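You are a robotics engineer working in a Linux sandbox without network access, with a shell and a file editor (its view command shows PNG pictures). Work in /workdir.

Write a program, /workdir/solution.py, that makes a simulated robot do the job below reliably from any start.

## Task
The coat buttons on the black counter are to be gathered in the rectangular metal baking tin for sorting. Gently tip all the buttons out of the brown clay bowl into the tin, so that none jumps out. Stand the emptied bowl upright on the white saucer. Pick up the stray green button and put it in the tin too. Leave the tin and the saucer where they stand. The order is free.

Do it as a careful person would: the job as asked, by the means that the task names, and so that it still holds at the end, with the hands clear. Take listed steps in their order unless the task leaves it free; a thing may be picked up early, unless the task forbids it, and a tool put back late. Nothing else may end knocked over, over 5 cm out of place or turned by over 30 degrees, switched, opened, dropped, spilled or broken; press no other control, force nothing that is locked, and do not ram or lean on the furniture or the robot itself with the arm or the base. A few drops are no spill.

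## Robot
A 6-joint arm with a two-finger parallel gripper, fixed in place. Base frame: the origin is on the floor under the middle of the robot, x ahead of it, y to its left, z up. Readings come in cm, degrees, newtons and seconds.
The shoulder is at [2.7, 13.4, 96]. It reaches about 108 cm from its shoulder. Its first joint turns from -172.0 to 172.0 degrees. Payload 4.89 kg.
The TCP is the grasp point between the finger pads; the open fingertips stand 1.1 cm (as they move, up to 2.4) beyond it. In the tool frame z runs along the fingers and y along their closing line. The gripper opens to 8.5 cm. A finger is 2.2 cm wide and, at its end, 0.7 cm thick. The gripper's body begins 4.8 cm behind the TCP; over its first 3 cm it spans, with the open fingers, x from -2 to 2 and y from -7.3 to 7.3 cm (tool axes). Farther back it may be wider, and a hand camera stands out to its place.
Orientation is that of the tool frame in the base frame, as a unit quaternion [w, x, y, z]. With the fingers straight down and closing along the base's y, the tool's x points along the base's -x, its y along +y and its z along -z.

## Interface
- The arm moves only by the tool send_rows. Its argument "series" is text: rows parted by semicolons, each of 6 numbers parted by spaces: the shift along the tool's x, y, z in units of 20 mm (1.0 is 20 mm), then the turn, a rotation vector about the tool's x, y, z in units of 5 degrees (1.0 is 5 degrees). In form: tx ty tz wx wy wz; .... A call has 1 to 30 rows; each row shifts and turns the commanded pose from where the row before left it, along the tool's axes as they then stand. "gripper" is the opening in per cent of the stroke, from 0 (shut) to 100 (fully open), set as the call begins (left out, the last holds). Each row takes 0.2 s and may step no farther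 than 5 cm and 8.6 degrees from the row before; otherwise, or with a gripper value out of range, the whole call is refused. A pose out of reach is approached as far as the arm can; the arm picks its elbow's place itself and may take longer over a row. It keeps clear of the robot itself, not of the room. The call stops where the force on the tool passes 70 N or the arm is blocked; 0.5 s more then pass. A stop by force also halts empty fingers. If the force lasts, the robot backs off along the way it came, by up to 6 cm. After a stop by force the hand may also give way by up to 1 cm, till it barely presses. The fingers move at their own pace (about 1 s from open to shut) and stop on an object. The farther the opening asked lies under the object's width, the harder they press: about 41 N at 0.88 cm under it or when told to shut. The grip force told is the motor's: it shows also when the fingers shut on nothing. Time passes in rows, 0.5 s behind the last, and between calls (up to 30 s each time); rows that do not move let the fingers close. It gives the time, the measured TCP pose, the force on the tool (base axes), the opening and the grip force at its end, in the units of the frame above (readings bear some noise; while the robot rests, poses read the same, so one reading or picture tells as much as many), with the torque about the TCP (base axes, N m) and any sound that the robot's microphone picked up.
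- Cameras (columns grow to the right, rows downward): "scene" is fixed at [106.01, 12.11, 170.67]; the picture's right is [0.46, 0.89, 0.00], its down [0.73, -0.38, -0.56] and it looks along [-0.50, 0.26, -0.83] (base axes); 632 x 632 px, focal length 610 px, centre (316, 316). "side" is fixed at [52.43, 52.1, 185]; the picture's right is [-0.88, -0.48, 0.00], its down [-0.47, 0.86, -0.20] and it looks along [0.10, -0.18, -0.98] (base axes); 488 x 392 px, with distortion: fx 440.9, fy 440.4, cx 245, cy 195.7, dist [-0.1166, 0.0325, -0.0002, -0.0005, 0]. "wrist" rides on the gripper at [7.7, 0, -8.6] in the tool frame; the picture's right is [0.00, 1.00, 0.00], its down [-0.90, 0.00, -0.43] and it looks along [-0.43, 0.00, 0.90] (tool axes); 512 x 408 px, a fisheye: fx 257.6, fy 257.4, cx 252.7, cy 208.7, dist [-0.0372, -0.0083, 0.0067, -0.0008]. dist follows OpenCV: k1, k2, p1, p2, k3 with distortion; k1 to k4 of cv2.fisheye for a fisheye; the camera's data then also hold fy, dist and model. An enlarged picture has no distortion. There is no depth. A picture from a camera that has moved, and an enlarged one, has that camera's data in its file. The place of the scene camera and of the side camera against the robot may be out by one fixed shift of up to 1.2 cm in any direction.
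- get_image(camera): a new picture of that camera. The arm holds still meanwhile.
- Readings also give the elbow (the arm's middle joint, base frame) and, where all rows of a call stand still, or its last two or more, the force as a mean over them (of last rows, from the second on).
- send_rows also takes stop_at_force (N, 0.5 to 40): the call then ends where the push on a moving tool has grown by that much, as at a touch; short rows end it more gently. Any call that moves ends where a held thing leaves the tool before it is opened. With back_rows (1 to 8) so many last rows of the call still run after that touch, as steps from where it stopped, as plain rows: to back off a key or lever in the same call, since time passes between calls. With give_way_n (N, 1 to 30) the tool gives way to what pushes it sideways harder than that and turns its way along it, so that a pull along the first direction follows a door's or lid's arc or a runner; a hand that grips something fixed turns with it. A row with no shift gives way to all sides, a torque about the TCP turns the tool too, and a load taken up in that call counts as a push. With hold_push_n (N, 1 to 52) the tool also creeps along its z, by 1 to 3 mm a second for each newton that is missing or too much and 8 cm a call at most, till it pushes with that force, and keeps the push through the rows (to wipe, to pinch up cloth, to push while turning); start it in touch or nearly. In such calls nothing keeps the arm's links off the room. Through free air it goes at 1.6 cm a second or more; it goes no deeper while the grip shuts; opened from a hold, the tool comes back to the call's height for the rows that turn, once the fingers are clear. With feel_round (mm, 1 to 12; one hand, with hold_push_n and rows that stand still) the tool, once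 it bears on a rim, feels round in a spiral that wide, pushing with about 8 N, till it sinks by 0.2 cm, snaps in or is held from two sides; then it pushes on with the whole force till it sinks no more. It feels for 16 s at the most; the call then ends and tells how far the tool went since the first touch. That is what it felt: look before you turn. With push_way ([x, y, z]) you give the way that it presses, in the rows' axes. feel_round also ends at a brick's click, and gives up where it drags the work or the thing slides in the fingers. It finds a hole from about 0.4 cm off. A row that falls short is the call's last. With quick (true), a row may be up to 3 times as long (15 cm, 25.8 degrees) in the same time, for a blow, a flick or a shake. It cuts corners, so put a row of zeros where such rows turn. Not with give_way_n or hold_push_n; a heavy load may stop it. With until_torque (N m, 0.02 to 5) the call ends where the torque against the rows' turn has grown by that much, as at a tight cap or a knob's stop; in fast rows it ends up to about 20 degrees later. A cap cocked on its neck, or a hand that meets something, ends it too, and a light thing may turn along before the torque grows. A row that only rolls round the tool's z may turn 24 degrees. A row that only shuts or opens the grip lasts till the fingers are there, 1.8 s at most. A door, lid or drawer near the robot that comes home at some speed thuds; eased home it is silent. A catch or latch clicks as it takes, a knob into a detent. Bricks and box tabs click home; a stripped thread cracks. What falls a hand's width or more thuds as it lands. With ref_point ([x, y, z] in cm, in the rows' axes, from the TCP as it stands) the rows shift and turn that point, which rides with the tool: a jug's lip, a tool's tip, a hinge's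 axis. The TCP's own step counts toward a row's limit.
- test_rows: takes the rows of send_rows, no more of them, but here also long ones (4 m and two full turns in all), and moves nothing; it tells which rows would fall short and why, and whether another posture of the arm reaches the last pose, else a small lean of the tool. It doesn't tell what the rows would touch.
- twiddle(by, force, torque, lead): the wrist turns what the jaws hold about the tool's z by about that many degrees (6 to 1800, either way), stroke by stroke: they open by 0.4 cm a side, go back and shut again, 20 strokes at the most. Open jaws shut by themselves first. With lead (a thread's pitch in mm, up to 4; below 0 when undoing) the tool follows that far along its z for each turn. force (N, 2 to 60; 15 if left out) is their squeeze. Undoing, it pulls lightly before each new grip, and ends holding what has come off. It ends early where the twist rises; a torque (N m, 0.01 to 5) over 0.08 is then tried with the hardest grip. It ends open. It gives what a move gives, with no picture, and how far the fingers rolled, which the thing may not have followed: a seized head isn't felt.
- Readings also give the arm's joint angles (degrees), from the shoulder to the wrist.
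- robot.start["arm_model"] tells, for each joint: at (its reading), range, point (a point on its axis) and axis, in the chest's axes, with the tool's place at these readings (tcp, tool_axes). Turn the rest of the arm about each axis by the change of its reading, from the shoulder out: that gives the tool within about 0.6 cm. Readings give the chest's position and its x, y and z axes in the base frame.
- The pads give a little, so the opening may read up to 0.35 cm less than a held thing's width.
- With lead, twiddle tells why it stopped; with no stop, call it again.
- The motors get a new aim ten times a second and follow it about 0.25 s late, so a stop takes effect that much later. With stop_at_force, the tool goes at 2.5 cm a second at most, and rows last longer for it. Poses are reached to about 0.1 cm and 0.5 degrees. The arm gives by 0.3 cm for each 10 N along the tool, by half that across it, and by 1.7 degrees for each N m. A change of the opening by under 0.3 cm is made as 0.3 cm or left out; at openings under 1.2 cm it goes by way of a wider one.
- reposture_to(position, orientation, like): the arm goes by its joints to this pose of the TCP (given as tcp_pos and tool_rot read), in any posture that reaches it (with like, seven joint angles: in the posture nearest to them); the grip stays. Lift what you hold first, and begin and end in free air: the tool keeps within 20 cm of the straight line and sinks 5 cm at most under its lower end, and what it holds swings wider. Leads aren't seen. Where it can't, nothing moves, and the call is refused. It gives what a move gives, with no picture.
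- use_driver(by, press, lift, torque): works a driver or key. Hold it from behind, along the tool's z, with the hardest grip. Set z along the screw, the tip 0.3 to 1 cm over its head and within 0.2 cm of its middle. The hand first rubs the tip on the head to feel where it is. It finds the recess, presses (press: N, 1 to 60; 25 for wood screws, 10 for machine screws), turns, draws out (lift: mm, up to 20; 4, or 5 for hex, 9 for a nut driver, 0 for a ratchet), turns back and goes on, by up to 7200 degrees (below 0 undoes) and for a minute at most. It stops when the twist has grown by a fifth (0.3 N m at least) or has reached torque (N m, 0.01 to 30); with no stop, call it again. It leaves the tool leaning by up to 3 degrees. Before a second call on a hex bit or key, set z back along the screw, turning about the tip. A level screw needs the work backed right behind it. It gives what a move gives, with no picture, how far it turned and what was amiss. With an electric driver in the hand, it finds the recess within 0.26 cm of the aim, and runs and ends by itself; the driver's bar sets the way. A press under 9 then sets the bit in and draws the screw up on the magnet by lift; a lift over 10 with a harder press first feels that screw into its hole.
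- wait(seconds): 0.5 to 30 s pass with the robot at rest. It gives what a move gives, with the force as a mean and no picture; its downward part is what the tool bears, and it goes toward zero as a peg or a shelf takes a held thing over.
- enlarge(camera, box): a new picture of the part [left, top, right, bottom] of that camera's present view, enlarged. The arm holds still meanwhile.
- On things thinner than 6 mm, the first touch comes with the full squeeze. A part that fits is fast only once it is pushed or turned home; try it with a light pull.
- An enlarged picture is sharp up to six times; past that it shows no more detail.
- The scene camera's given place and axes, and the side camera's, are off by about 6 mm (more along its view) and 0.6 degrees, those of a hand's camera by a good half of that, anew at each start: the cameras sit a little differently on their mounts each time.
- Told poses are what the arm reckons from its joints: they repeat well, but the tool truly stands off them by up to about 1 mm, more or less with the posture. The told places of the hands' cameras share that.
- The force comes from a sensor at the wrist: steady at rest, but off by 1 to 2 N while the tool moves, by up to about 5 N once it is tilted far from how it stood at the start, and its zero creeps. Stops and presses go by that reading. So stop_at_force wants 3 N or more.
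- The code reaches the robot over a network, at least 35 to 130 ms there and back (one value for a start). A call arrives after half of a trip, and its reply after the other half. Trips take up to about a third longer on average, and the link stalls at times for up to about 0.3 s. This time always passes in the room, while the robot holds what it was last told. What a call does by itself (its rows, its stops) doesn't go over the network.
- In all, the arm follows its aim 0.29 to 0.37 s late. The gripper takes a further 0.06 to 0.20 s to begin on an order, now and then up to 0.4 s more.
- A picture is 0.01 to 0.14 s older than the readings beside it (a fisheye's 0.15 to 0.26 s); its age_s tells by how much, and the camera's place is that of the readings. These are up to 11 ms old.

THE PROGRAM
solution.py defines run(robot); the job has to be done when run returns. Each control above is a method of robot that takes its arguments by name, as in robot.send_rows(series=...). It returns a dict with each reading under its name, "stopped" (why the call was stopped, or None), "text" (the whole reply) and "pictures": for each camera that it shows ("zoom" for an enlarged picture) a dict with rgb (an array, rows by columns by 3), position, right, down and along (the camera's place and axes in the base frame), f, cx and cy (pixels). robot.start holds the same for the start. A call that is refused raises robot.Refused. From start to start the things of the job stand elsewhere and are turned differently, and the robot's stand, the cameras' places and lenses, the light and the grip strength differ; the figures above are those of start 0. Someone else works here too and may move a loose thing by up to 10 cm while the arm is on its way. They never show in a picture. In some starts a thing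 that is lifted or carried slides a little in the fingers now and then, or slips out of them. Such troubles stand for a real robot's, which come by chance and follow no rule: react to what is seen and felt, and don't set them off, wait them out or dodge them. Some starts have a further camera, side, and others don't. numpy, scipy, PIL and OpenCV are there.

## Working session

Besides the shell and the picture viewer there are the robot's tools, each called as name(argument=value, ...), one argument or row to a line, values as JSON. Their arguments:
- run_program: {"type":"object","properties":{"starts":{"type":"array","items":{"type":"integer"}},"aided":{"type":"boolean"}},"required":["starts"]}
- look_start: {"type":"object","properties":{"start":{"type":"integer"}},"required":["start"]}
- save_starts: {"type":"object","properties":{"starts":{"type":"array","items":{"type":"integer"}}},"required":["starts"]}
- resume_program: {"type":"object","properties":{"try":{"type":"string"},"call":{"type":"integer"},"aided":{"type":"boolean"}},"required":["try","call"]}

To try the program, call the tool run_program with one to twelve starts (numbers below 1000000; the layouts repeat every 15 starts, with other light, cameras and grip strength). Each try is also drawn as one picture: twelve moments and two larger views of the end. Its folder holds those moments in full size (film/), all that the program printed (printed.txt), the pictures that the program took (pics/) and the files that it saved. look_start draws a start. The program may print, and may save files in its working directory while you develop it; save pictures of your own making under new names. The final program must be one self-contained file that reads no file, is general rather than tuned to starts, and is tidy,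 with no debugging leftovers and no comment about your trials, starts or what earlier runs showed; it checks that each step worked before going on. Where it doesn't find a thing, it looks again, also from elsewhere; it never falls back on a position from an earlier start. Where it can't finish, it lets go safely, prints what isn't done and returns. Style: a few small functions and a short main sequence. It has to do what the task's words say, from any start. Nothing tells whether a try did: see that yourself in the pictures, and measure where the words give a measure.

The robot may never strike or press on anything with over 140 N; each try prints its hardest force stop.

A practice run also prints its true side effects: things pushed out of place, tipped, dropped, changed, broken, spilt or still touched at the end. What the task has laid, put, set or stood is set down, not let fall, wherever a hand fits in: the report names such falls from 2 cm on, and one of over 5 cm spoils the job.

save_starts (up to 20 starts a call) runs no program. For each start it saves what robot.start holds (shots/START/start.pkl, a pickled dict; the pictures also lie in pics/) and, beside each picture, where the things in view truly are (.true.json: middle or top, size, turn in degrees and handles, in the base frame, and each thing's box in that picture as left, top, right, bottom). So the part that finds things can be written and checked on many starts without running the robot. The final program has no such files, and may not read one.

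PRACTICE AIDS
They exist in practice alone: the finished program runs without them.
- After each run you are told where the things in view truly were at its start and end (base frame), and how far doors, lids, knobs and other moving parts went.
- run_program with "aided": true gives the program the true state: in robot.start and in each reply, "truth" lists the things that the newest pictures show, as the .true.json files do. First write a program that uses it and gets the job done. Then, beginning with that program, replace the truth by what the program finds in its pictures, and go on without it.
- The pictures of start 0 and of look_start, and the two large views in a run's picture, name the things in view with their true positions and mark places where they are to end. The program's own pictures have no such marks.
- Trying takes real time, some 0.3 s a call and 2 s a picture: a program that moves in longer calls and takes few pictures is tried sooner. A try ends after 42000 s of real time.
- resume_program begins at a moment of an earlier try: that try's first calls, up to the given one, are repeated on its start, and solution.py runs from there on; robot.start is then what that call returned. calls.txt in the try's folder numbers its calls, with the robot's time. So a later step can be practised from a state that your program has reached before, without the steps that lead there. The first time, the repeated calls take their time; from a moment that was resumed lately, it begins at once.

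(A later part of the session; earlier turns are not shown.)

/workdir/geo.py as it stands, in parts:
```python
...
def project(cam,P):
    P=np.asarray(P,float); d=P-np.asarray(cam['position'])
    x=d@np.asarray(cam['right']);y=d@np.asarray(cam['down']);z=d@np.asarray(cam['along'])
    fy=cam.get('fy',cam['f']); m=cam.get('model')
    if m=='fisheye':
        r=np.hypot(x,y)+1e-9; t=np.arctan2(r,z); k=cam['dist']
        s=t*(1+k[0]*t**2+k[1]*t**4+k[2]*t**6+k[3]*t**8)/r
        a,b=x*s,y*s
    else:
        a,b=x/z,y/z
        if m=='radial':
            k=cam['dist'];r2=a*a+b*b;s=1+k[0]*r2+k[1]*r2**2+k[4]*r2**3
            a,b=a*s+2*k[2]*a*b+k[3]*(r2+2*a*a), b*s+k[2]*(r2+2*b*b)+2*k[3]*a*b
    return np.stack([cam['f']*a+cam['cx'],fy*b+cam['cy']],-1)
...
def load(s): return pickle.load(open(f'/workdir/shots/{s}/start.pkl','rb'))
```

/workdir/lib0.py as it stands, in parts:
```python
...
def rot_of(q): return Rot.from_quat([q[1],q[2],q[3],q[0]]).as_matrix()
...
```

```bash
cd /workdir; cat > ana1.py <<'E'
import pickle,glob,sys,numpy as np
from lib0 import *
for f in sorted(glob.glob(sys.argv[1]+'*/log.pkl')):
    L=pickle.load(open(f,'rb')); print(f); prev=None; pos={}
    for i,(n,k,r) in enumerate(L):
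        if 'tcp_pos' not in r: continue
        T=r.get('truth',[]); p=np.array(r['tcp_pos']);R=rot_of(r['tool_rot'])
        if r['finger_force']>10:
            name='clay bowl' if r['gripper_width']<1.2 else 'coat button'
            c=[t for t in T if t['name']==name]
            if c:
                t=min(c,key=lambda t:np.linalg.norm(t['centre']-p)); q=R.T@(t['centre']-p)
                if prev is None or np.linalg.norm(q-prev)>.2: print('  ',i,n,r['time_s'],name,q.round(2),t['tilt'],r['gripper_width'],r['finger_force']); prev=q
    print('   end',[(t['centre'],t['tilt']) for t in T if t['name']=='clay bowl'])
E
python3 ana1.py runs/004
```

```text
runs/004_start1/log.pkl
   10 send_rows 14.9 coat button [ 0.09 -0.03  2.22] 0 2.15 34.9
   26 send_rows 37.2 clay bowl [-0.29 -3.95  4.83] 1 0.53 33.6
   end [([89.0, 32.9, 83.7], 3)]
runs/004_start12/log.pkl
   10 send_rows 13.4 coat button [0.06 0.01 2.22] 0 2.21 38.1
   26 send_rows 35.6 clay bowl [ 0.34 -3.84  4.79] 1 0.48 36.6
   end [([77.6, 43.8, 83.8], 2)]
runs/004_start13/log.pkl
   10 send_rows 16.1 coat button [ 0.83 -0.11  2.19] 0 2.16 37.3
   26 send_rows 39.9 clay bowl [-0.11 -3.91  4.73] 1 0.36 34.4
   30 send_rows 49.0 clay bowl [-0.18 -4.01  5.05] 24 0.36 34.2
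   36 send_rows 61.6 clay bowl [-0.19 -3.86  4.91] 103 0.36 34.7
   40 send_rows 71.9 clay bowl [-0.01 -3.98  5.58] 2 0.36 35.0
   end [([83.6, 38.3, 83.8], 4)]
runs/004_start2/log.pkl
   10 send_rows 14.4 coat button [ 0.05 -0.01  2.2 ] 0 2.17 40.5
   26 send_rows 40.0 clay bowl [ 0.21 -3.9   4.84] 1 0.65 40.2
   end [([53.9, 44.5, 83.7], 3)]
runs/004_start3/log.pkl
   10 send_rows 14.4 coat button [0.83 0.06 2.27] 0 2.16 42.8
   26 send_rows 38.8 clay bowl [ 0.   -3.95  4.82] 1 0.36 39.2
   28 send_rows 41.2 clay bowl [ 0.03 -3.83  5.13] 2 0.36 38.9
   32 send_rows 51.0 clay bowl [ 0.2  -3.82  5.01] 53 0.36 39.1
   40 send_rows 70.9 clay bowl [ 0.02 -3.9   5.09] 2 0.36 39.0
   end [([65.6, 32.5, 83.8], 3)]
runs/004_start4/log.pkl
   10 send_rows 13.4 coat button [-0.04  0.08  2.28] 0 2.21 36.1
   26 send_rows 36.4 clay bowl [-0.2  -3.84  4.81] 1 0.64 35.8
   34 send_rows 53.7 clay bowl [-0.06 -3.96  4.97] 84 0.64 35.8
   40 send_rows 67.8 clay bowl [-0.24 -3.86  4.86] 2 0.64 35.7
   end [([72.8, 50.5, 83.8], 3)]
runs/004_start5/log.pkl
   10 send_rows 15.3 coat button [0.05 0.04 2.24] 0 2.21 28.8
   26 send_rows 37.7 clay bowl [ 0.15 -3.85  4.85] 1 0.67 29.2
   end [([72.0, 48.7, 83.7], 3)]
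runs/004_start7/log.pkl
   10 send_rows 13.3 coat button [0.   0.02 2.21] 0 2.16 34.2
   26 send_rows 35.4 clay bowl [-0.05 -3.96  4.96] 0 0.72 34.0
   end [([81.5, 41.6, 83.8], 3)]
```

```bash
cd /workdir; cat > see.py <<'E'
from collections import namedtuple

import cv2
import numpy as np
from scipy.ndimage import gaussian_filter1d, map_coordinates, maximum_filter
from scipy.optimize import least_squares
from scipy.spatial.transform import Rotation

UP = np.array([0.0, 0.0, 1.0])
Pose = namedtuple("Pose", "p R")
Shape = namedtuple("Shape", "name points normals colour step reach turns")

def turn(vector):
    return Rotation.from_rotvec(np.asarray(vector, float), degrees=True).as_matrix()

def whiteness(rgb):
    return np.log(rgb.min(-1) + 14)

def redness(rgb):
    return np.log((rgb[..., 0] + 14) / (rgb[..., 1:].max(-1) + 14))

def greenness(rgb):
    return np.log((rgb[..., 1] + 14) / (rgb[..., ::2].max(-1) + 14))

def outline(name, length, width, corner, height, colour, step, reach):
    a = np.linspace(0, 2 * np.pi, 2000, endpoint=False)
    half = np.array([length, width]) / 2 - corner
    dense = np.c_[np.cos(a), np.sin(a)]
    dense = np.sign(dense + 1e-9) * half + corner * dense
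    dense = np.vstack([dense, dense[:1]])
    run = np.r_[0, np.cumsum(np.linalg.norm(np.diff(dense, axis=0), axis=1))]
    at = np.linspace(0, run[-1], 96, endpoint=False)
    xy = np.c_[np.interp(at, run, dense[:, 0]), np.interp(at, run, dense[:, 1])]
    out = xy - np.clip(xy, -half, half)
    out /= np.linalg.norm(out, axis=1, keepdims=True)
    return Shape(name, np.c_[xy, np.full(len(xy), height)], np.c_[out, np.zeros(len(xy))], colour, step, reach,
                 [0] if length == width else range(0, 180, 4))

TIN = outline("tin", 30.0, 20.0, 2.2, 4.0, whiteness, 0.35, 1.5)
BOWL = outline("bowl", 12.1, 12.1, 6.05, 5.3, redness, 0.15, 1.0)
SAUCER = outline("saucer", 10.6, 10.6, 5.3, 1.3, whiteness, 0.5, 1.0)
BUTTON = outline("green button", 2.2, 2.2, 1.1, 0.3, greenness, 0.12, 0.5)

def project(cam, points):
    x, y, z = np.moveaxis((points - cam["position"]) @ np.array([cam["right"], cam["down"], cam["along"]]).T, -1, 0)
    r = np.hypot(x, y) + 1e-9
    angle = np.arctan2(r, z)
    k = cam.get("dist", np.zeros(4))
    if cam.get("model") == "fisheye":
        t = np.minimum(angle, 1.5)
        s = t * np.polyval([k[3], k[2], k[1], k[0], 1], t * t)
    else:
        t = np.tan(np.minimum(angle, 1.0))
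        s = t * (1 + k[0] * t ** 2 + k[1] * t ** 4)
    return np.stack([cam["cx"] + cam["f"] * s * x / r, cam["cy"] + cam.get("fy", cam["f"]) * s * y / r], -1)

def in_view(cam, uv):
    rows, cols = cam["rgb"].shape[:2]
    inside = ((uv > 1) & (uv < [cols - 2, rows - 2])).all(-1)
    if cam.get("model") == "fisheye":
        inside &= np.hypot(uv[..., 0] - cam["cx"], uv[..., 1] - cam["cy"]) < 0.98 * cam["f"]
    return inside

def colour_map(cam, shape):
    return shape.colour(cv2.GaussianBlur(cam["rgb"].astype(np.float32), (0, 0), 0.7))

def sample(image, uv):
    return map_coordinates(image, [uv[..., 1], uv[..., 0]], order=1, mode="nearest")

def candidates(cam, image, shape, centre, span, count=3):
    cell = shape.reach / 3
    half = int(np.linalg.norm(shape.points[:, :2], axis=1).max() / cell) + 2
    ticks = np.arange(-int(span / cell) - half, int(span / cell) + half + 1) * cell
    grid = centre + np.stack(np.broadcast_arrays(ticks[None], ticks[:, None], shape.points[0, 2]), -1)
    uv = project(cam, grid)
    top = cv2.GaussianBlur(sample(image, uv), (0, 0), 1.2)
    slope = np.dstack(np.gradient(top)[::-1]) * in_view(cam, uv)[..., None]
    slope = (slope / (np.linalg.norm(slope, axis=2, keepdims=True) + shape.step / 4)).astype(np.float32)
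    scores = []
    for yaw in shape.turns:
        R = turn(yaw * UP)
        ij = np.rint((shape.points @ R.T)[:, :2] / cell).astype(int) + half
        stencil = np.zeros((2 * half + 1, 2 * half + 1, 2), np.float32)
        np.add.at(stencil, (ij[:, 1], ij[:, 0]), -(shape.normals @ R.T)[:, :2])
        scores.append(cv2.matchTemplate(slope, stencil, cv2.TM_CCORR))
    best, which = np.max(scores, 0), np.argmax(scores, 0)
    peaks = np.argwhere((best == maximum_filter(best, half)) & (best > 0.2 * len(shape.points)))
    peaks = sorted(peaks, key=lambda ij: -best[tuple(ij)])[:count]
    return [Pose(centre + [ticks[j + half], ticks[i + half], 0], turn(shape.turns[which[i, j]] * UP)) for i, j in peaks]

def edges(cam, image, shape, pose, reach):
    points, normals = pose.p + shape.points @ pose.R.T, shape.normals @ pose.R.T
    offsets = np.linspace(-1.5, 1.5, 49) * reach
    uv = project(cam, points[:, None] + offsets[:, None] * normals[:, None])
    fall = -gaussian_filter1d(sample(image, uv), 1.0, axis=1, order=1)
    k = np.argmax(fall * np.exp(-0.5 * (offsets / reach) ** 2), axis=1)
    i = np.arange(len(k))
    found = uv[i, k]
    across = uv[:, -1] - uv[:, 0]
    return found, across

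def fit(cam, image, shape, pose, slack=None):
    """slack: allowed change (x y z cm, then turn about x y z deg)"""
    slack = np.array([10, 10, 0, 0, 0, 30 * (len(shape.turns) > 1)] if slack is None else slack, float)
    def moved(x):
        x = x * slack
        return Pose(pose.p + x[:3], turn(x[3:]) @ pose.R)
    x = np.zeros(6)
    for reach in shape.reach * np.array([1.0, 0.6, 0.4]):
        now = moved(x)
        points = now.p + shape.points @ now.R.T
        uv = project(cam, points)
        along = np.roll(uv, -1, 0) - np.roll(uv, 1, 0)
        out = np.c_[along[:, 1], -along[:, 0]] / (np.linalg.norm(along, axis=1, keepdims=True) + 1e-9)
        out *= np.sign(np.sum(out * (uv - uv.mean(0))))
        scale = np.median(np.linalg.norm(project(cam, points + shape.normals @ now.R.T * 0.1) - uv, axis=1)) * 10
        width = max(reach * scale, 1.5)
        steps = np.arange(-int(3 * width) - 6, int(3 * width) + 7) / 2
        profile = sample(image, uv[:, None] + steps[:, None] * out[:, None])
        fall = -gaussian_filter1d(profile, 1.5, axis=1, order=1)
        k = np.argmax(fall * np.exp(-0.5 * (steps / width) ** 2), axis=1).clip(6, len(steps) - 7)
        i = np.arange(len(k))
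        found = uv + steps[k, None] * out
        good = in_view(cam, found) & (profile[i, k - 6] - profile[i, k + 6] > shape.step)
        tolerance = max(0.12 * shape.reach * scale, 0.7)
        def misses(x):
            now = moved(x)
            return np.sum((project(cam, now.p + shape.points @ now.R.T) - found) * out, axis=1)[good] / tolerance
        x = least_squares(lambda x: np.r_[misses(x), x], x, loss="cauchy", max_nfev=20).x
    return moved(x), np.sum(np.abs(misses(x)) < 1.5) / len(shape.points)

def find(cam, shape, centre, span, slack=None):
    image = colour_map(cam, shape)
    fits = [fit(cam, image, shape, pose, slack) for pose in candidates(cam, image, shape, centre, span)]
    return sorted(fits, key=lambda f: -f[1])
E
cat > t1.py <<'E'
import pickle,json,time,sys,os
from see import *
def truth(T):
    d={}
    for t in T:
        n={'clay bowl':'bowl','baking tin':'tin','saucer':'saucer'}.get(t['name'])
        if t['name']=='coat button' and t['centre'][2]<80.85: n='green button'
        if n: d[n]=t
    return d
if __name__=='__main__':
  for s in map(int,sys.argv[1:]):
    d=pickle.load(open(f'shots/{s}/start.pkl','rb')); T=truth(json.load(open(f'shots/{s}/pics/000_scene.true.json'))['things'])
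    for c in ('scene','side'):
        if c not in d['pictures']: continue
        line=f'{s:3d} {c:5s}';t0=time.time()
        for sh in (TIN,BOWL,SAUCER,BUTTON):
            f=find(d['pictures'][c],sh,np.array([60,35,80.5]),55)
            if not f or sh.name not in T: line+=' | none';continue
            e=f[0][0].p[:2]-T[sh.name]['centre'][:2]
            line+=' | %5.1f %5.1f s%.2f/%.2f'%(*e,f[0][1],f[1][1] if len(f)>1 else 0)
        print(line,'%.1fs'%(time.time()-t0))
E
python3 t1.py $(seq 0 19)
```

```text
  0 scene |   2.4   3.1 s0.43/0.34 |   1.2   1.4 s0.76/0.32 |   1.2   1.7 s0.46/0.26 | -14.6 -11.2 s1.00/0.95 0.6s
  0 side  |   1.0   0.3 s0.46/0.43 |  -0.1  -0.4 s0.83/0.41 |  -0.9  -0.7 s0.65/0.52 | -14.1 -15.4 s0.97/0.92 0.5s
  1 scene |   1.1  -0.2 s0.33/0.31 |  -0.3  -0.5 s0.67/0.35 |  -1.0  34.1 s0.40/0.39 |  -7.6  12.1 s1.00/0.99 0.6s
  1 side  |   1.0  -0.2 s0.51/0.49 |   0.7  -0.6 s0.84/0.46 |   0.9  -1.3 s0.69/0.52 |   0.5  -1.1 s1.00/0.92 0.5s
  2 scene |   0.2   2.8 s0.62/0.40 |   0.1   1.8 s0.56/0.48 |  -0.5   2.5 s0.52/0.33 |  11.6 -16.4 s1.00/1.00 0.5s
  2 side  |  52.7 -84.9 s0.51/0.49 |   0.8   0.4 s0.85/0.59 |   0.2   0.4 s0.78/0.54 |  15.1 -19.5 s0.93/0.74 0.5s
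  3 scene |   1.3   1.1 s0.44/0.41 |   0.7   0.0 s0.46/0.36 |   0.7  -0.3 s0.39/0.32 | -17.2  -7.8 s1.00/0.95 0.6s
  3 side  |   2.2   1.8 s0.48/0.32 |   0.9   0.6 s0.98/0.55 |   0.7   0.1 s0.75/0.61 | -14.4  -9.5 s0.94/0.86 0.5s
  4 scene |  -1.0   1.4 s0.49/0.17 |  -1.1   1.1 s0.68/0.34 |  -1.1   1.5 s0.48/0.44 | -16.6   0.4 s0.97/0.95 0.5s
  4 side  |   1.1  -0.1 s0.49/0.49 |   1.0  -0.3 s0.89/0.52 |   0.9  -0.4 s0.61/0.52 | -13.5  -4.3 s0.72/0.57 0.5s
  5 scene | -14.9 -13.1 s0.42/0.40 |   0.4  -0.1 s0.65/0.24 |   0.7  -0.5 s0.40/0.34 | -10.9   8.5 s1.00/0.85 0.5s
  5 side  |  44.3 -68.7 s0.50/0.44 |   1.0  -0.4 s0.83/0.46 |   0.9  -0.1 s0.51/0.49 | -10.5   7.8 s0.86/0.86 0.5s
  6 scene |  -0.5   4.5 s0.51/0.39 |   0.6   2.4 s0.49/0.32 |   0.5   1.8 s0.41/0.40 |  -7.6  14.0 s0.93/0.81 0.5s
  6 side  |  45.6 -73.5 s0.51/0.49 |   1.1   0.3 s0.80/0.50 |   1.1   0.4 s0.70/0.48 |  -7.2  11.5 s0.98/0.65 0.5s
  7 scene |  -0.2   0.8 s0.49/0.42 |  -0.1   1.9 s0.65/0.22 |   0.2   0.7 s0.42/0.32 | -13.6  -2.3 s0.99/0.96 0.5s
  7 side  |  -1.2   0.7 s0.53/0.44 |   0.5   0.9 s0.73/0.28 |   0.5   0.8 s0.56/0.55 | -13.2  -4.0 s0.95/0.95 0.5s
  8 scene |   1.4   3.0 s0.45/0.33 |   0.2   1.9 s0.60/0.34 |   0.4   1.3 s0.41/0.20 | -16.1  17.0 s0.99/0.88 0.6s
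  8 side  |  -4.6 -44.7 s0.53/0.52 |   0.1  -0.0 s0.90/0.56 |  -0.0  -0.1 s0.62/0.41 | -16.2  14.6 s0.91/0.91 0.5s
  9 scene |   1.9   1.8 s0.43/0.38 |   0.1   0.9 s0.64/0.24 |   0.6   0.6 s0.39/0.28 |   7.6 -12.8 s1.00/0.99 0.5s
  9 side  | -37.9   1.1 s0.50/0.49 |   1.2   1.2 s0.85/0.44 |   0.9   0.5 s0.55/0.54 |   1.2   1.1 s1.00/0.96 0.5s
 10 scene |   0.2   1.8 s0.48/0.41 |  -0.3   0.8 s0.52/0.23 |  -9.7  37.7 s0.46/0.41 |   9.2 -10.7 s0.97/0.97 0.5s
 10 side  |  46.9 -82.7 s0.61/0.50 |   0.3  -0.2 s0.72/0.48 |  -0.2  -0.8 s0.77/0.61 |   9.1 -15.4 s0.93/0.89 0.5s
 11 scene |   1.5   0.3 s0.56/0.36 |   1.0   0.4 s0.70/0.25 |   0.9   0.4 s0.38/0.35 | -10.4  17.0 s1.00/0.93 0.5s
 11 side  |   0.4   0.2 s0.47/0.38 |   1.3  -0.8 s0.78/0.46 |   0.9  -0.5 s0.88/0.59 |   0.9  -0.6 s1.00/0.85 0.5s
 12 scene |   0.2   0.6 s0.54/0.40 |  -0.4   0.7 s0.58/0.24 |  -0.2  -0.1 s0.41/0.33 | -16.9   0.5 s0.89/0.83 0.6s
 12 side  |  27.7 -50.8 s0.41/0.31 |   0.9  -0.4 s0.83/0.55 |   0.8  -0.1 s0.50/0.35 | -15.9  -1.2 s0.86/0.79 0.5s
 13 scene |   0.3   2.6 s0.67/0.27 |  -0.2   2.7 s0.47/0.32 | -20.5  44.8 s0.46/0.39 | -14.9 -15.3 s1.00/0.98 0.6s
 13 side  |  -0.9   1.2 s0.55/0.44 |  -0.1   0.7 s0.78/0.53 |  -0.8   0.4 s0.56/0.50 | -15.1 -17.4 s0.93/0.91 0.5s
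 14 scene |   1.0  -1.2 s0.53/0.39 |   0.2  -1.1 s0.74/0.29 |   0.6  -1.4 s0.39/0.33 |   0.0  -1.4 s0.89/0.83 0.6s
 14 side  | -33.7  -5.4 s0.67/0.49 |   0.6   0.8 s0.80/0.48 |   0.4   0.6 s0.52/0.33 |  -9.4  21.1 s0.97/0.94 0.5s
 15 scene |   0.6   3.5 s0.44/0.40 |   0.2   1.4 s0.51/0.23 | -18.9  41.0 s0.50/0.35 | -15.9 -10.9 s1.00/1.00 0.6s
 15 side  | -33.3   3.6 s0.57/0.50 |   1.0   0.7 s0.97/0.76 |   0.6   0.8 s0.71/0.53 | -13.0 -14.3 s0.94/0.88 0.5s
 16 scene |  -6.9   2.2 s0.43/0.31 |  -0.0  -0.2 s0.73/0.33 |   0.3  -0.9 s0.41/0.33 |   0.2  -0.8 s0.90/0.76 0.5s
 16 side  |  -0.1   1.4 s0.64/0.50 |  -0.6   0.8 s0.94/0.50 |   0.1   0.2 s0.58/0.49 |  -7.2  13.0 s0.91/0.82 0.5s
 17 scene |  -0.5   4.0 s0.55/0.36 |  -0.0   2.3 s0.29/0.26 |  -1.1   2.2 s0.45/0.42 |  11.4 -15.7 s0.91/0.82 0.6s
 17 side  | -26.9 -15.5 s0.66/0.48 |   0.2   0.8 s0.92/0.56 |  -0.1   0.6 s0.68/0.57 |  14.4 -19.3 s0.96/0.83 0.5s
 18 scene |   0.5   0.6 s0.57/0.42 |   0.0   0.5 s0.65/0.34 |   0.2   0.2 s0.40/0.39 | -15.1  -9.3 s1.00/1.00 0.6s
 18 side  |  29.8 -63.4 s0.51/0.45 |   0.5  -0.0 s0.73/0.35 |  -0.5  -0.2 s0.56/0.47 | -14.8 -10.3 s0.91/0.86 0.5s
 19 scene |  -1.7   1.5 s0.66/0.44 |  -0.6   0.5 s0.44/0.26 | -16.7 -26.4 s0.36/0.34 | -16.1  -0.1 s1.00/0.98 0.5s
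 19 side  |   1.2   0.6 s0.49/0.47 |   0.8   0.7 s0.74/0.48 |   0.7   0.5 s0.60/0.51 | -14.5  -0.4 s0.84/0.83 0.5s
```

```bash
cd /workdir; cat > t2.py <<'E'
from see import *
from t1 import truth
import pickle,geo
L=pickle.load(open('runs/004_start5/log.pkl','rb'))
pics=[(i,r) for i,(n,k,r) in enumerate(L) if n=='get_image']
print([i for i,r in pics])
def top(cam,c,z,half,res,yaw=0):
    t=np.arange(-half,half,res); R=turn(yaw*UP)
    g=np.array([c[0],c[1],z])+t[None,:,None]*R[:,0]+t[:,None,None]*R[:,1]
    uv=project(cam,g).astype(np.float32); return cv2.remap(cam['rgb'],uv[...,0],uv[...,1],cv2.INTER_CUBIC)
T=truth(L[0][2]['truth'])
ims=[]
for i,sh,half in ((2,TIN,20),(22,BOWL,8),(2,SAUCER,8),(20,TIN,20),(24,BOWL,8),(6,BUTTON,2)):
    cam=L[i][2]['pictures']['wrist']; t=T[sh.name]; res=half/250
    im=top(cam,t['centre'],80.5+sh.points[0,2],half,res,t['yaw']).copy()
    im=(255*(im/255.)**.7).astype(np.uint8)
    for p in sh.points: cv2.circle(im,(int(250+p[0]/res),int(250+p[1]/res)),1,(0,255,255),-1)
    ims.append(im[:500,:500])
cv2.imwrite('/tmp/m.png',np.vstack([np.hstack(ims[:3]),np.hstack(ims[3:])])[...,::-1])
E
python3 t2.py
```

```text
[2, 4, 6, 11, 13, 18, 20, 22, 24, 27, 29, 31, 33, 35, 37, 39, 41, 43, 45, 48]
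```

View /tmp/m.png

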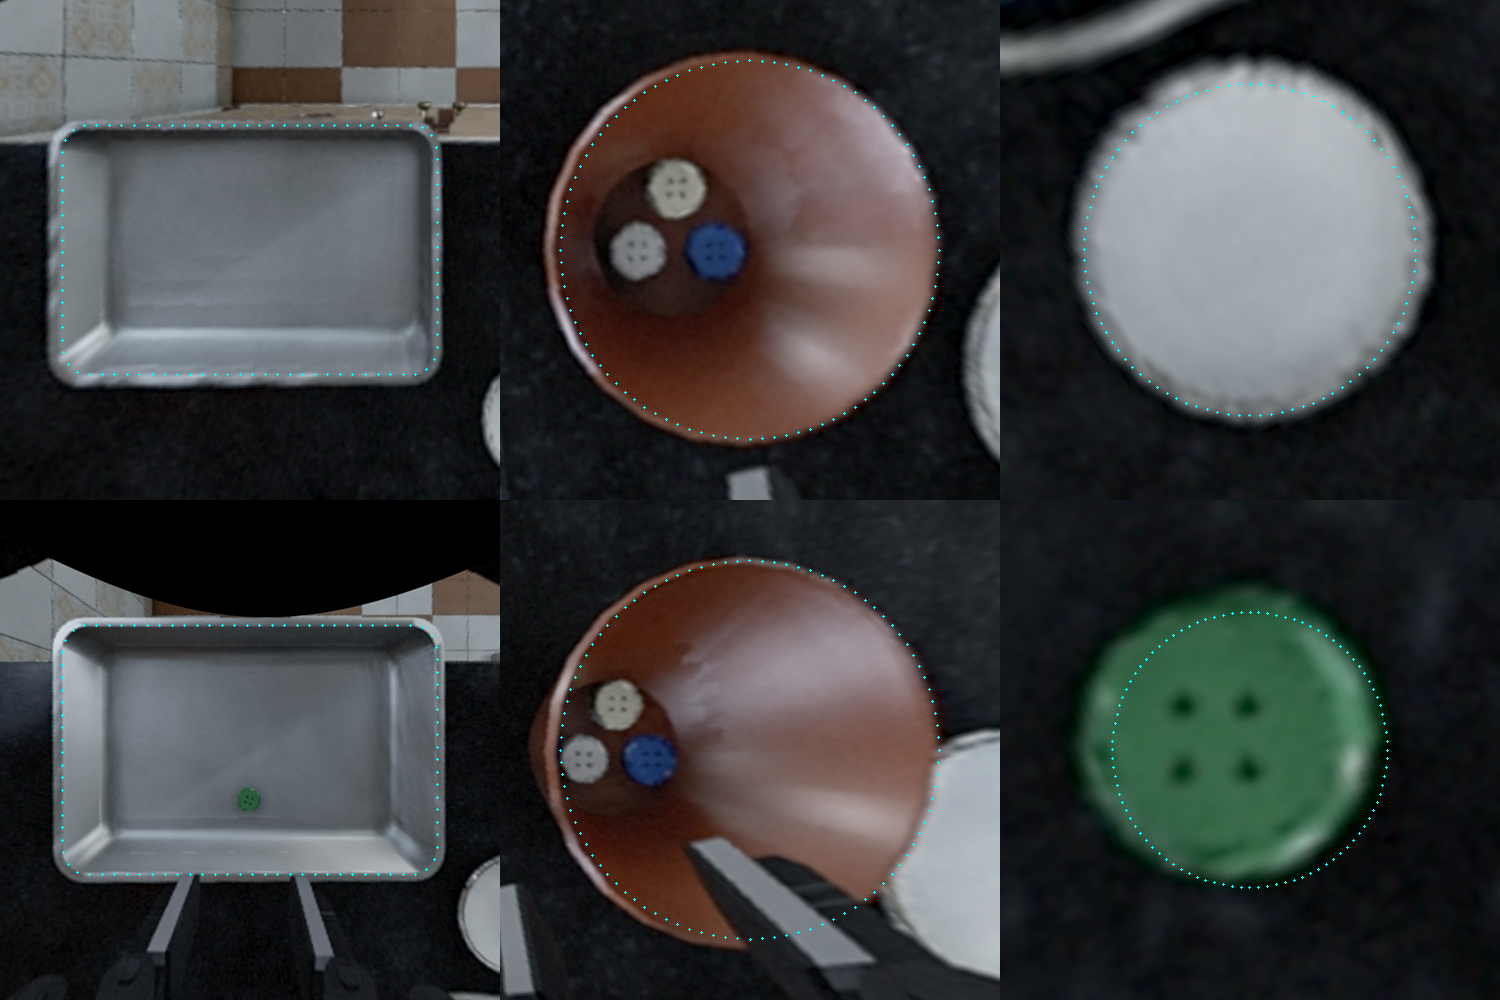

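```bash
cd /workdir; python3 - <<'E'
s=open('see.py').read()
s=s.replace('"name points normals colour step reach turns"','"name points normals colour least step reach turns"')
s=s.replace("return np.log(rgb.min(-1) + 14)","return np.log1p(np.maximum(2 * rgb.min(-1) - rgb.max(-1), 0) / 30)")
s=s.replace("def outline(name, length, width, corner, height, colour, step, reach)","def outline(name, length, width, corner, height, colour, least, step, reach)").replace("colour, step, reach,\n","colour, least, step, reach,\n")
a=s.index('TIN = outline');b=s.index('def project')
s=s[:a]+'''TIN = outline("tin", 31.2, 21.2, 2.5, 4.0, whiteness, 0.6, 0.25, 1.5)
BOWL = outline("bowl", 12.5, 12.5, 6.25, 5.35, redness, 0.2, 0.15, 1.0)
SAUCER = outline("saucer", 11.2, 11.2, 5.6, 1.3, whiteness, 1.1, 0.5, 1.0)
BUTTON = outline("green button", 2.3, 2.3, 1.15, 0.3, greenness, 0.15, 0.12, 0.5)

'''+s[b:]
a=s.index('def edges');b=s.index('def fit')
s=s[:a]+s[b:]
s=s.replace("    return moved(x), np.sum(np.abs(misses(x)) < 1.5) / len(shape.points)","""    pose = moved(x)
    inner = np.vstack([shape.points * [s, s, 1] for s in (0.3, 0.55, 0.8)])
    filled = np.mean(sample(image, project(cam, pose.p + inner @ pose.R.T)) > shape.least)
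    return pose, filled * np.sum(np.abs(misses(x)) < 1.5) / len(shape.points)""")
s=s.replace("    slope = np.dstack(np.gradient(top)[::-1]) * in_view(cam, uv)[..., None]","    slope = np.dstack(np.gradient(np.maximum(top, shape.least / 3))[::-1]) * in_view(cam, uv)[..., None]")
open('see.py','w').write(s)
E
python3 t1.py $(seq 0 19)
```

```text
  0 scene |   0.9   1.1 s0.42/0.22 |   1.2   1.4 s0.61/0.21 |   1.1   1.3 s0.53/0.23 |   1.2   1.5 s0.84/0.00 0.5s
  0 side  |  -0.6  -0.6 s0.51/0.10 |  -0.1  -0.5 s0.76/0.23 |  -0.6  -0.6 s0.99/0.31 |  -0.6  -0.2 s0.91/0.00 0.5s
  1 scene |  -0.5  -0.9 s0.43/0.15 |  -0.3  -0.5 s0.61/0.26 |  -0.3  -1.1 s0.82/0.22 |  -0.5  -0.8 s0.74/0.00 0.5s
  1 side  |   0.3  -1.1 s0.79/0.35 |   0.5  -0.6 s0.67/0.40 |   0.5  -1.2 s0.98/0.56 |   0.5  -1.3 s0.93/0.00 0.4s
  2 scene |   8.6 -41.4 s0.32/0.30 |  -0.1   1.9 s0.60/0.15 |  -0.5   1.9 s0.69/0.24 |  -0.5   2.2 s0.72/0.00 0.5s
  2 side  |  -0.2   0.3 s0.54/0.34 |   0.8   0.4 s0.73/0.42 |  -0.0   0.3 s0.99/0.54 |   0.0   0.4 s0.80/0.00 0.5s
  3 scene |   1.3   2.2 s0.42/0.40 |   0.3   0.1 s0.65/0.09 |   0.3   0.0 s0.69/0.26 |   0.6  -0.0 s0.54/0.00 0.5s
  3 side  | -28.4  -7.6 s0.37/0.24 |   0.7   0.6 s0.70/0.41 |   0.5   0.3 s1.00/0.53 |   0.2   0.4 s0.72/0.00 0.4s
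  4 scene |   1.0 -37.5 s0.45/0.21 |  -0.9   1.0 s0.38/0.27 |  -1.1   1.1 s0.88/0.33 |  -0.9   1.1 s0.94/0.00 0.5s
  4 side  |   0.3  -0.4 s0.39/0.23 |   1.0  -0.3 s0.66/0.52 |   0.5  -0.4 s1.00/0.53 |   0.7  -0.4 s0.65/0.00 0.5s
  5 scene |   0.3  -0.5 s0.56/0.17 |   0.5  -0.1 s0.41/0.21 |   0.5  -0.2 s0.78/0.15 |   0.6  -0.1 s0.56/0.00 0.5s
  5 side  |   0.4  -0.5 s0.50/0.36 | -33.0  10.4 s0.45/0.42 |   0.7  -0.5 s0.91/0.48 |   1.0  -0.7 s0.56/0.00 0.5s
  6 scene |   0.1   3.2 s0.50/0.10 | -45.0 -18.0 s0.21/0.15 |   0.5   2.2 s0.58/0.32 |   0.6   1.9 s0.27/0.00 0.5s
  6 side  |  44.7 -73.5 s0.38/0.33 |   1.1   0.3 s0.67/0.48 |   0.7   0.2 s0.77/0.55 |   1.2  -0.5 s0.59/0.00 0.5s
  7 scene |  -0.3   1.8 s0.72/0.15 |   0.1   1.7 s0.13/0.06 |   0.1   1.0 s0.98/0.20 |   0.0   1.2 s0.94/0.00 0.5s
  7 side  |  -0.1   0.4 s0.82/0.18 |   0.5   0.8 s0.45/0.27 |   0.4   0.3 s0.84/0.27 |   0.5   0.2 s0.55/0.00 0.5s
  8 scene |  -0.1   2.1 s0.41/0.19 | -29.9 -12.3 s0.28/0.27 |   0.2   1.6 s0.99/0.16 |   0.0   1.6 s0.80/0.00 0.5s
  8 side  |  -0.3  -0.3 s0.42/0.23 |  -0.1   0.0 s0.70/0.42 |  -0.1  -0.4 s0.98/0.25 |  -0.1  -0.3 s0.71/0.00 0.5s
  9 scene |   0.2   0.8 s0.79/0.39 |   0.0   0.9 s0.63/0.23 |   0.3   0.4 s1.00/0.24 |   0.3   0.5 s0.62/0.00 0.5s
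  9 side  |   0.8   1.0 s0.88/0.30 |   1.2   1.2 s0.69/0.38 |   1.0   0.7 s1.00/0.43 |   1.1   0.9 s0.75/0.00 0.4s
 10 scene |  -0.8   1.8 s0.78/0.42 |  -0.5   0.9 s0.29/0.15 |  -0.4   1.0 s0.98/0.36 |  -0.7   1.0 s0.88/0.00 0.5s
 10 side  |  -0.2  -0.3 s0.75/0.35 |   0.3  -0.2 s0.62/0.45 |  -0.1  -0.5 s1.00/0.59 |   0.1  -0.5 s0.65/0.00 0.5s
 11 scene |   0.7   0.1 s0.74/0.12 |   0.9   0.3 s0.64/0.10 |   0.8   0.0 s1.00/0.14 |   1.0   0.1 s0.81/0.00 0.5s
 11 side  |   0.5  -0.8 s0.79/0.28 | -40.0 -47.7 s0.48/0.29 |   0.8  -0.7 s1.00/0.70 |   0.9  -0.7 s0.97/0.00 0.5s
 12 scene |  -0.7   0.5 s0.32/0.28 |  -0.4   0.5 s0.57/0.24 |  -0.2   0.3 s0.85/0.24 |  -0.2   0.1 s0.42/0.00 0.5s
 12 side  |   0.3  -0.6 s0.26/0.08 |  23.3 -49.3 s0.47/0.44 |   0.5  -0.4 s1.00/0.44 |   0.5  -0.4 s0.59/0.00 0.5s
 13 scene |  -0.7   2.5 s0.56/0.21 |   0.0   2.4 s0.25/0.15 |  -0.2   2.4 s0.56/0.26 |   0.0   2.2 s0.66/0.00 0.5s
 13 side  |  -0.9   0.2 s0.55/0.24 |  -0.4   0.8 s0.55/0.30 |  -0.7   0.4 s1.00/0.35 |  -0.4   0.8 s0.62/0.00 0.5s
 14 scene |   0.2  -1.2 s0.42/0.35 |   0.3  -1.1 s0.26/0.12 |   0.3  -1.5 s1.00/0.22 |   0.0  -1.4 s0.67/0.00 0.5s
 14 side  |   0.3   0.4 s0.72/0.35 |   0.5   0.8 s0.65/0.27 |   0.5   0.4 s1.00/0.36 |   0.8   0.2 s0.94/0.00 0.5s
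 15 scene |  -2.0  -0.0 s0.48/0.11 |  -0.0   1.5 s0.56/0.17 |   0.1   1.3 s0.86/0.23 |   0.1   1.6 s0.44/0.00 0.5s
 15 side  | -34.5  11.0 s0.12/0.10 | -68.1   0.4 s0.74/0.74 |   0.6   0.5 s0.94/0.27 |   0.5   0.7 s0.60/0.00 0.5s
 16 scene |  -0.3  -0.4 s0.37/0.33 |  -6.4 -19.1 s0.19/0.13 |   0.3  -0.5 s1.00/0.26 |   0.1  -0.7 s0.83/0.00 0.5s
 16 side  | -29.1  -6.2 s0.50/0.29 |  -0.4   0.8 s0.83/0.49 |   0.1   0.1 s1.00/0.47 |   0.3   0.2 s0.62/0.00 0.4s
 17 scene |  -1.6   4.1 s0.47/0.18 |  -0.5   2.5 s0.12/0.08 |  -1.1   2.7 s0.55/0.39 |  -0.8   2.2 s0.78/0.00 0.5s
 17 side  |  -0.5   1.1 s0.43/0.17 |   0.1   0.8 s0.65/0.56 |  -0.4   0.8 s0.99/0.44 |  -0.3   0.3 s0.56/0.00 0.5s
 18 scene |  -0.4   0.4 s0.47/0.38 |  -0.1   0.5 s0.61/0.30 |  -0.2   0.2 s1.00/0.26 |  -0.1   0.4 s0.42/0.00 0.5s
 18 side  |  -0.5  -0.2 s0.50/0.40 |   0.5  -0.2 s0.64/0.32 |  -0.2  -0.3 s1.00/0.55 |   0.5  -0.6 s0.89/0.82 0.5s
 19 scene |  -1.4   0.4 s0.50/0.47 |  -0.8   0.5 s0.22/0.20 |  -0.9   0.3 s0.79/0.23 |  -0.8   0.6 s0.70/0.00 0.5s
 19 side  |   0.4   0.4 s0.44/0.13 |   0.8   0.6 s0.75/0.41 |   0.4   0.2 s0.95/0.50 |   0.8   0.5 s0.73/0.00 0.4s
```

save_starts(
  starts=[20,21,22,23,24,25,26,27,28,29,30,31,32,33,34,35,36,37,38,39],
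)

```text
shots/20: start.pkl, pics/000_scene.true.json, pics/000_wrist.true.json, pics/000_side.true.json
shots/21: start.pkl, pics/000_scene.true.json, pics/000_wrist.true.json, pics/000_side.true.json
shots/22: start.pkl, pics/000_scene.true.json, pics/000_wrist.true.json, pics/000_side.true.json
shots/23: start.pkl, pics/000_scene.true.json, pics/000_wrist.true.json, pics/000_side.true.json
shots/24: start.pkl, pics/000_scene.true.json, pics/000_wrist.true.json, pics/000_side.true.json
shots/25: start.pkl, pics/000_scene.true.json, pics/000_wrist.true.json, pics/000_side.true.json
shots/26: start.pkl, pics/000_scene.true.json, pics/000_wrist.true.json, pics/000_side.true.json
shots/27: start.pkl, pics/000_scene.true.json, pics/000_wrist.true.json, pics/000_side.true.json
shots/28: start.pkl, pics/000_scene.true.json, pics/000_wrist.true.json, pics/000_side.true.json
shots/29: start.pkl, pics/000_scene.true.json, pics/000_wrist.true.json, pics/000_side.true.json
shots/30: start.pkl, pics/000_scene.true.json, pics/000_wrist.true.json, pics/000_side.true.json
shots/31: start.pkl, pics/000_scene.true.json, pics/000_wrist.true.json, pics/000_side.true.json
shots/32: start.pkl, pics/000_scene.true.json, pics/000_wrist.true.json, pics/000_side.true.json
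shots/33: start.pkl, pics/000_scene.true.json, pics/000_wrist.true.json, pics/000_side.true.json
shots/34: start.pkl, pics/000_scene.true.json, pics/000_wrist.true.json, pics/000_side.true.json
shots/35: start.pkl, pics/000_scene.true.json, pics/000_wrist.true.json, pics/000_side.true.json
shots/36: start.pkl, pics/000_scene.true.json, pics/000_wrist.true.json, pics/000_side.true.json
shots/37: start.pkl, pics/000_scene.true.json, pics/000_wrist.true.json, pics/000_side.true.json
shots/38: start.pkl, pics/000_scene.true.json, pics/000_wrist.true.json, pics/000_side.true.json
shots/39: start.pkl, pics/000_scene.true.json, pics/000_wrist.true.json, pics/000_side.true.json
```

```bash
cd /workdir; cat > t3.py <<'E'
from see import *
from t1 import truth
import pickle,json,sys
ims=[]
for s,c,sh in ((7,'scene',BOWL),(6,'scene',BOWL),(16,'scene',BOWL),(11,'side',BOWL),(2,'scene',TIN),(4,'scene',TIN),(15,'side',TIN),(12,'side',TIN)):
    d=pickle.load(open(f'shots/{s}/start.pkl','rb')); T=truth(json.load(open(f'shots/{s}/pics/000_scene.true.json'))['things'])
    cam=d['pictures'][c]; t=T[sh.name]; im=colour_map(cam,sh)
    p=Pose(np.r_[t['centre'][:2],80.5],turn(t['yaw']*UP))
    f=find(cam,sh,p.p,4); p,sc=f[0] if f else (p,0)
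    uv=project(cam,p.p+sh.points@p.R.T); c0=uv.mean(0); h=np.abs(uv-c0).max()*1.25; z=200/h
    M=np.array([[z,0,200-z*c0[0]],[0,z,200-z*c0[1]]])
    a=cv2.warpAffine(cam['rgb'],M,(400,400),flags=cv2.INTER_CUBIC)
    b=cv2.cvtColor(np.clip(cv2.warpAffine(im,M,(400,400))*(250 if sh is BOWL else 120)+20,0,255).astype(np.uint8),cv2.COLOR_GRAY2RGB)
    for q in (uv-c0)*z+200: cv2.circle(b,tuple(int(v) for v in q),1,(255,0,0),-1)
    cv2.putText(b,'%.2f'%sc,(5,20),0,.7,(0,255,0),2)
    ims+= [a,b]
cv2.imwrite('/tmp/m.png',np.vstack([np.hstack(ims[i:i+4]) for i in range(0,16,4)])[...,::-1])
E
python3 t3.py; python3 - <<'E'
import pickle,json
for s in range(20,40):
    d=pickle.load(open(f'/workdir/shots/{s}/start.pkl','rb')); t=json.load(open(f'/workdir/shots/{s}/pics/000_side.true.json'))['things']
    print(s,len(d['pictures']),sum(x['name']=='coat button' for x in t),end='; ')
E
```

```text
20 3 4; 21 3 4; 22 3 4; 23 3 4; 24 3 4; 25 3 4; 26 3 4; 27 3 4; 28 3 4; 29 3 4; 30 3 4; 31 3 4; 32 3 4; 33 3 4; 34 3 4; 35 3 4; 36 3 4; 37 3 4; 38 3 4; 39 3 4; 
```

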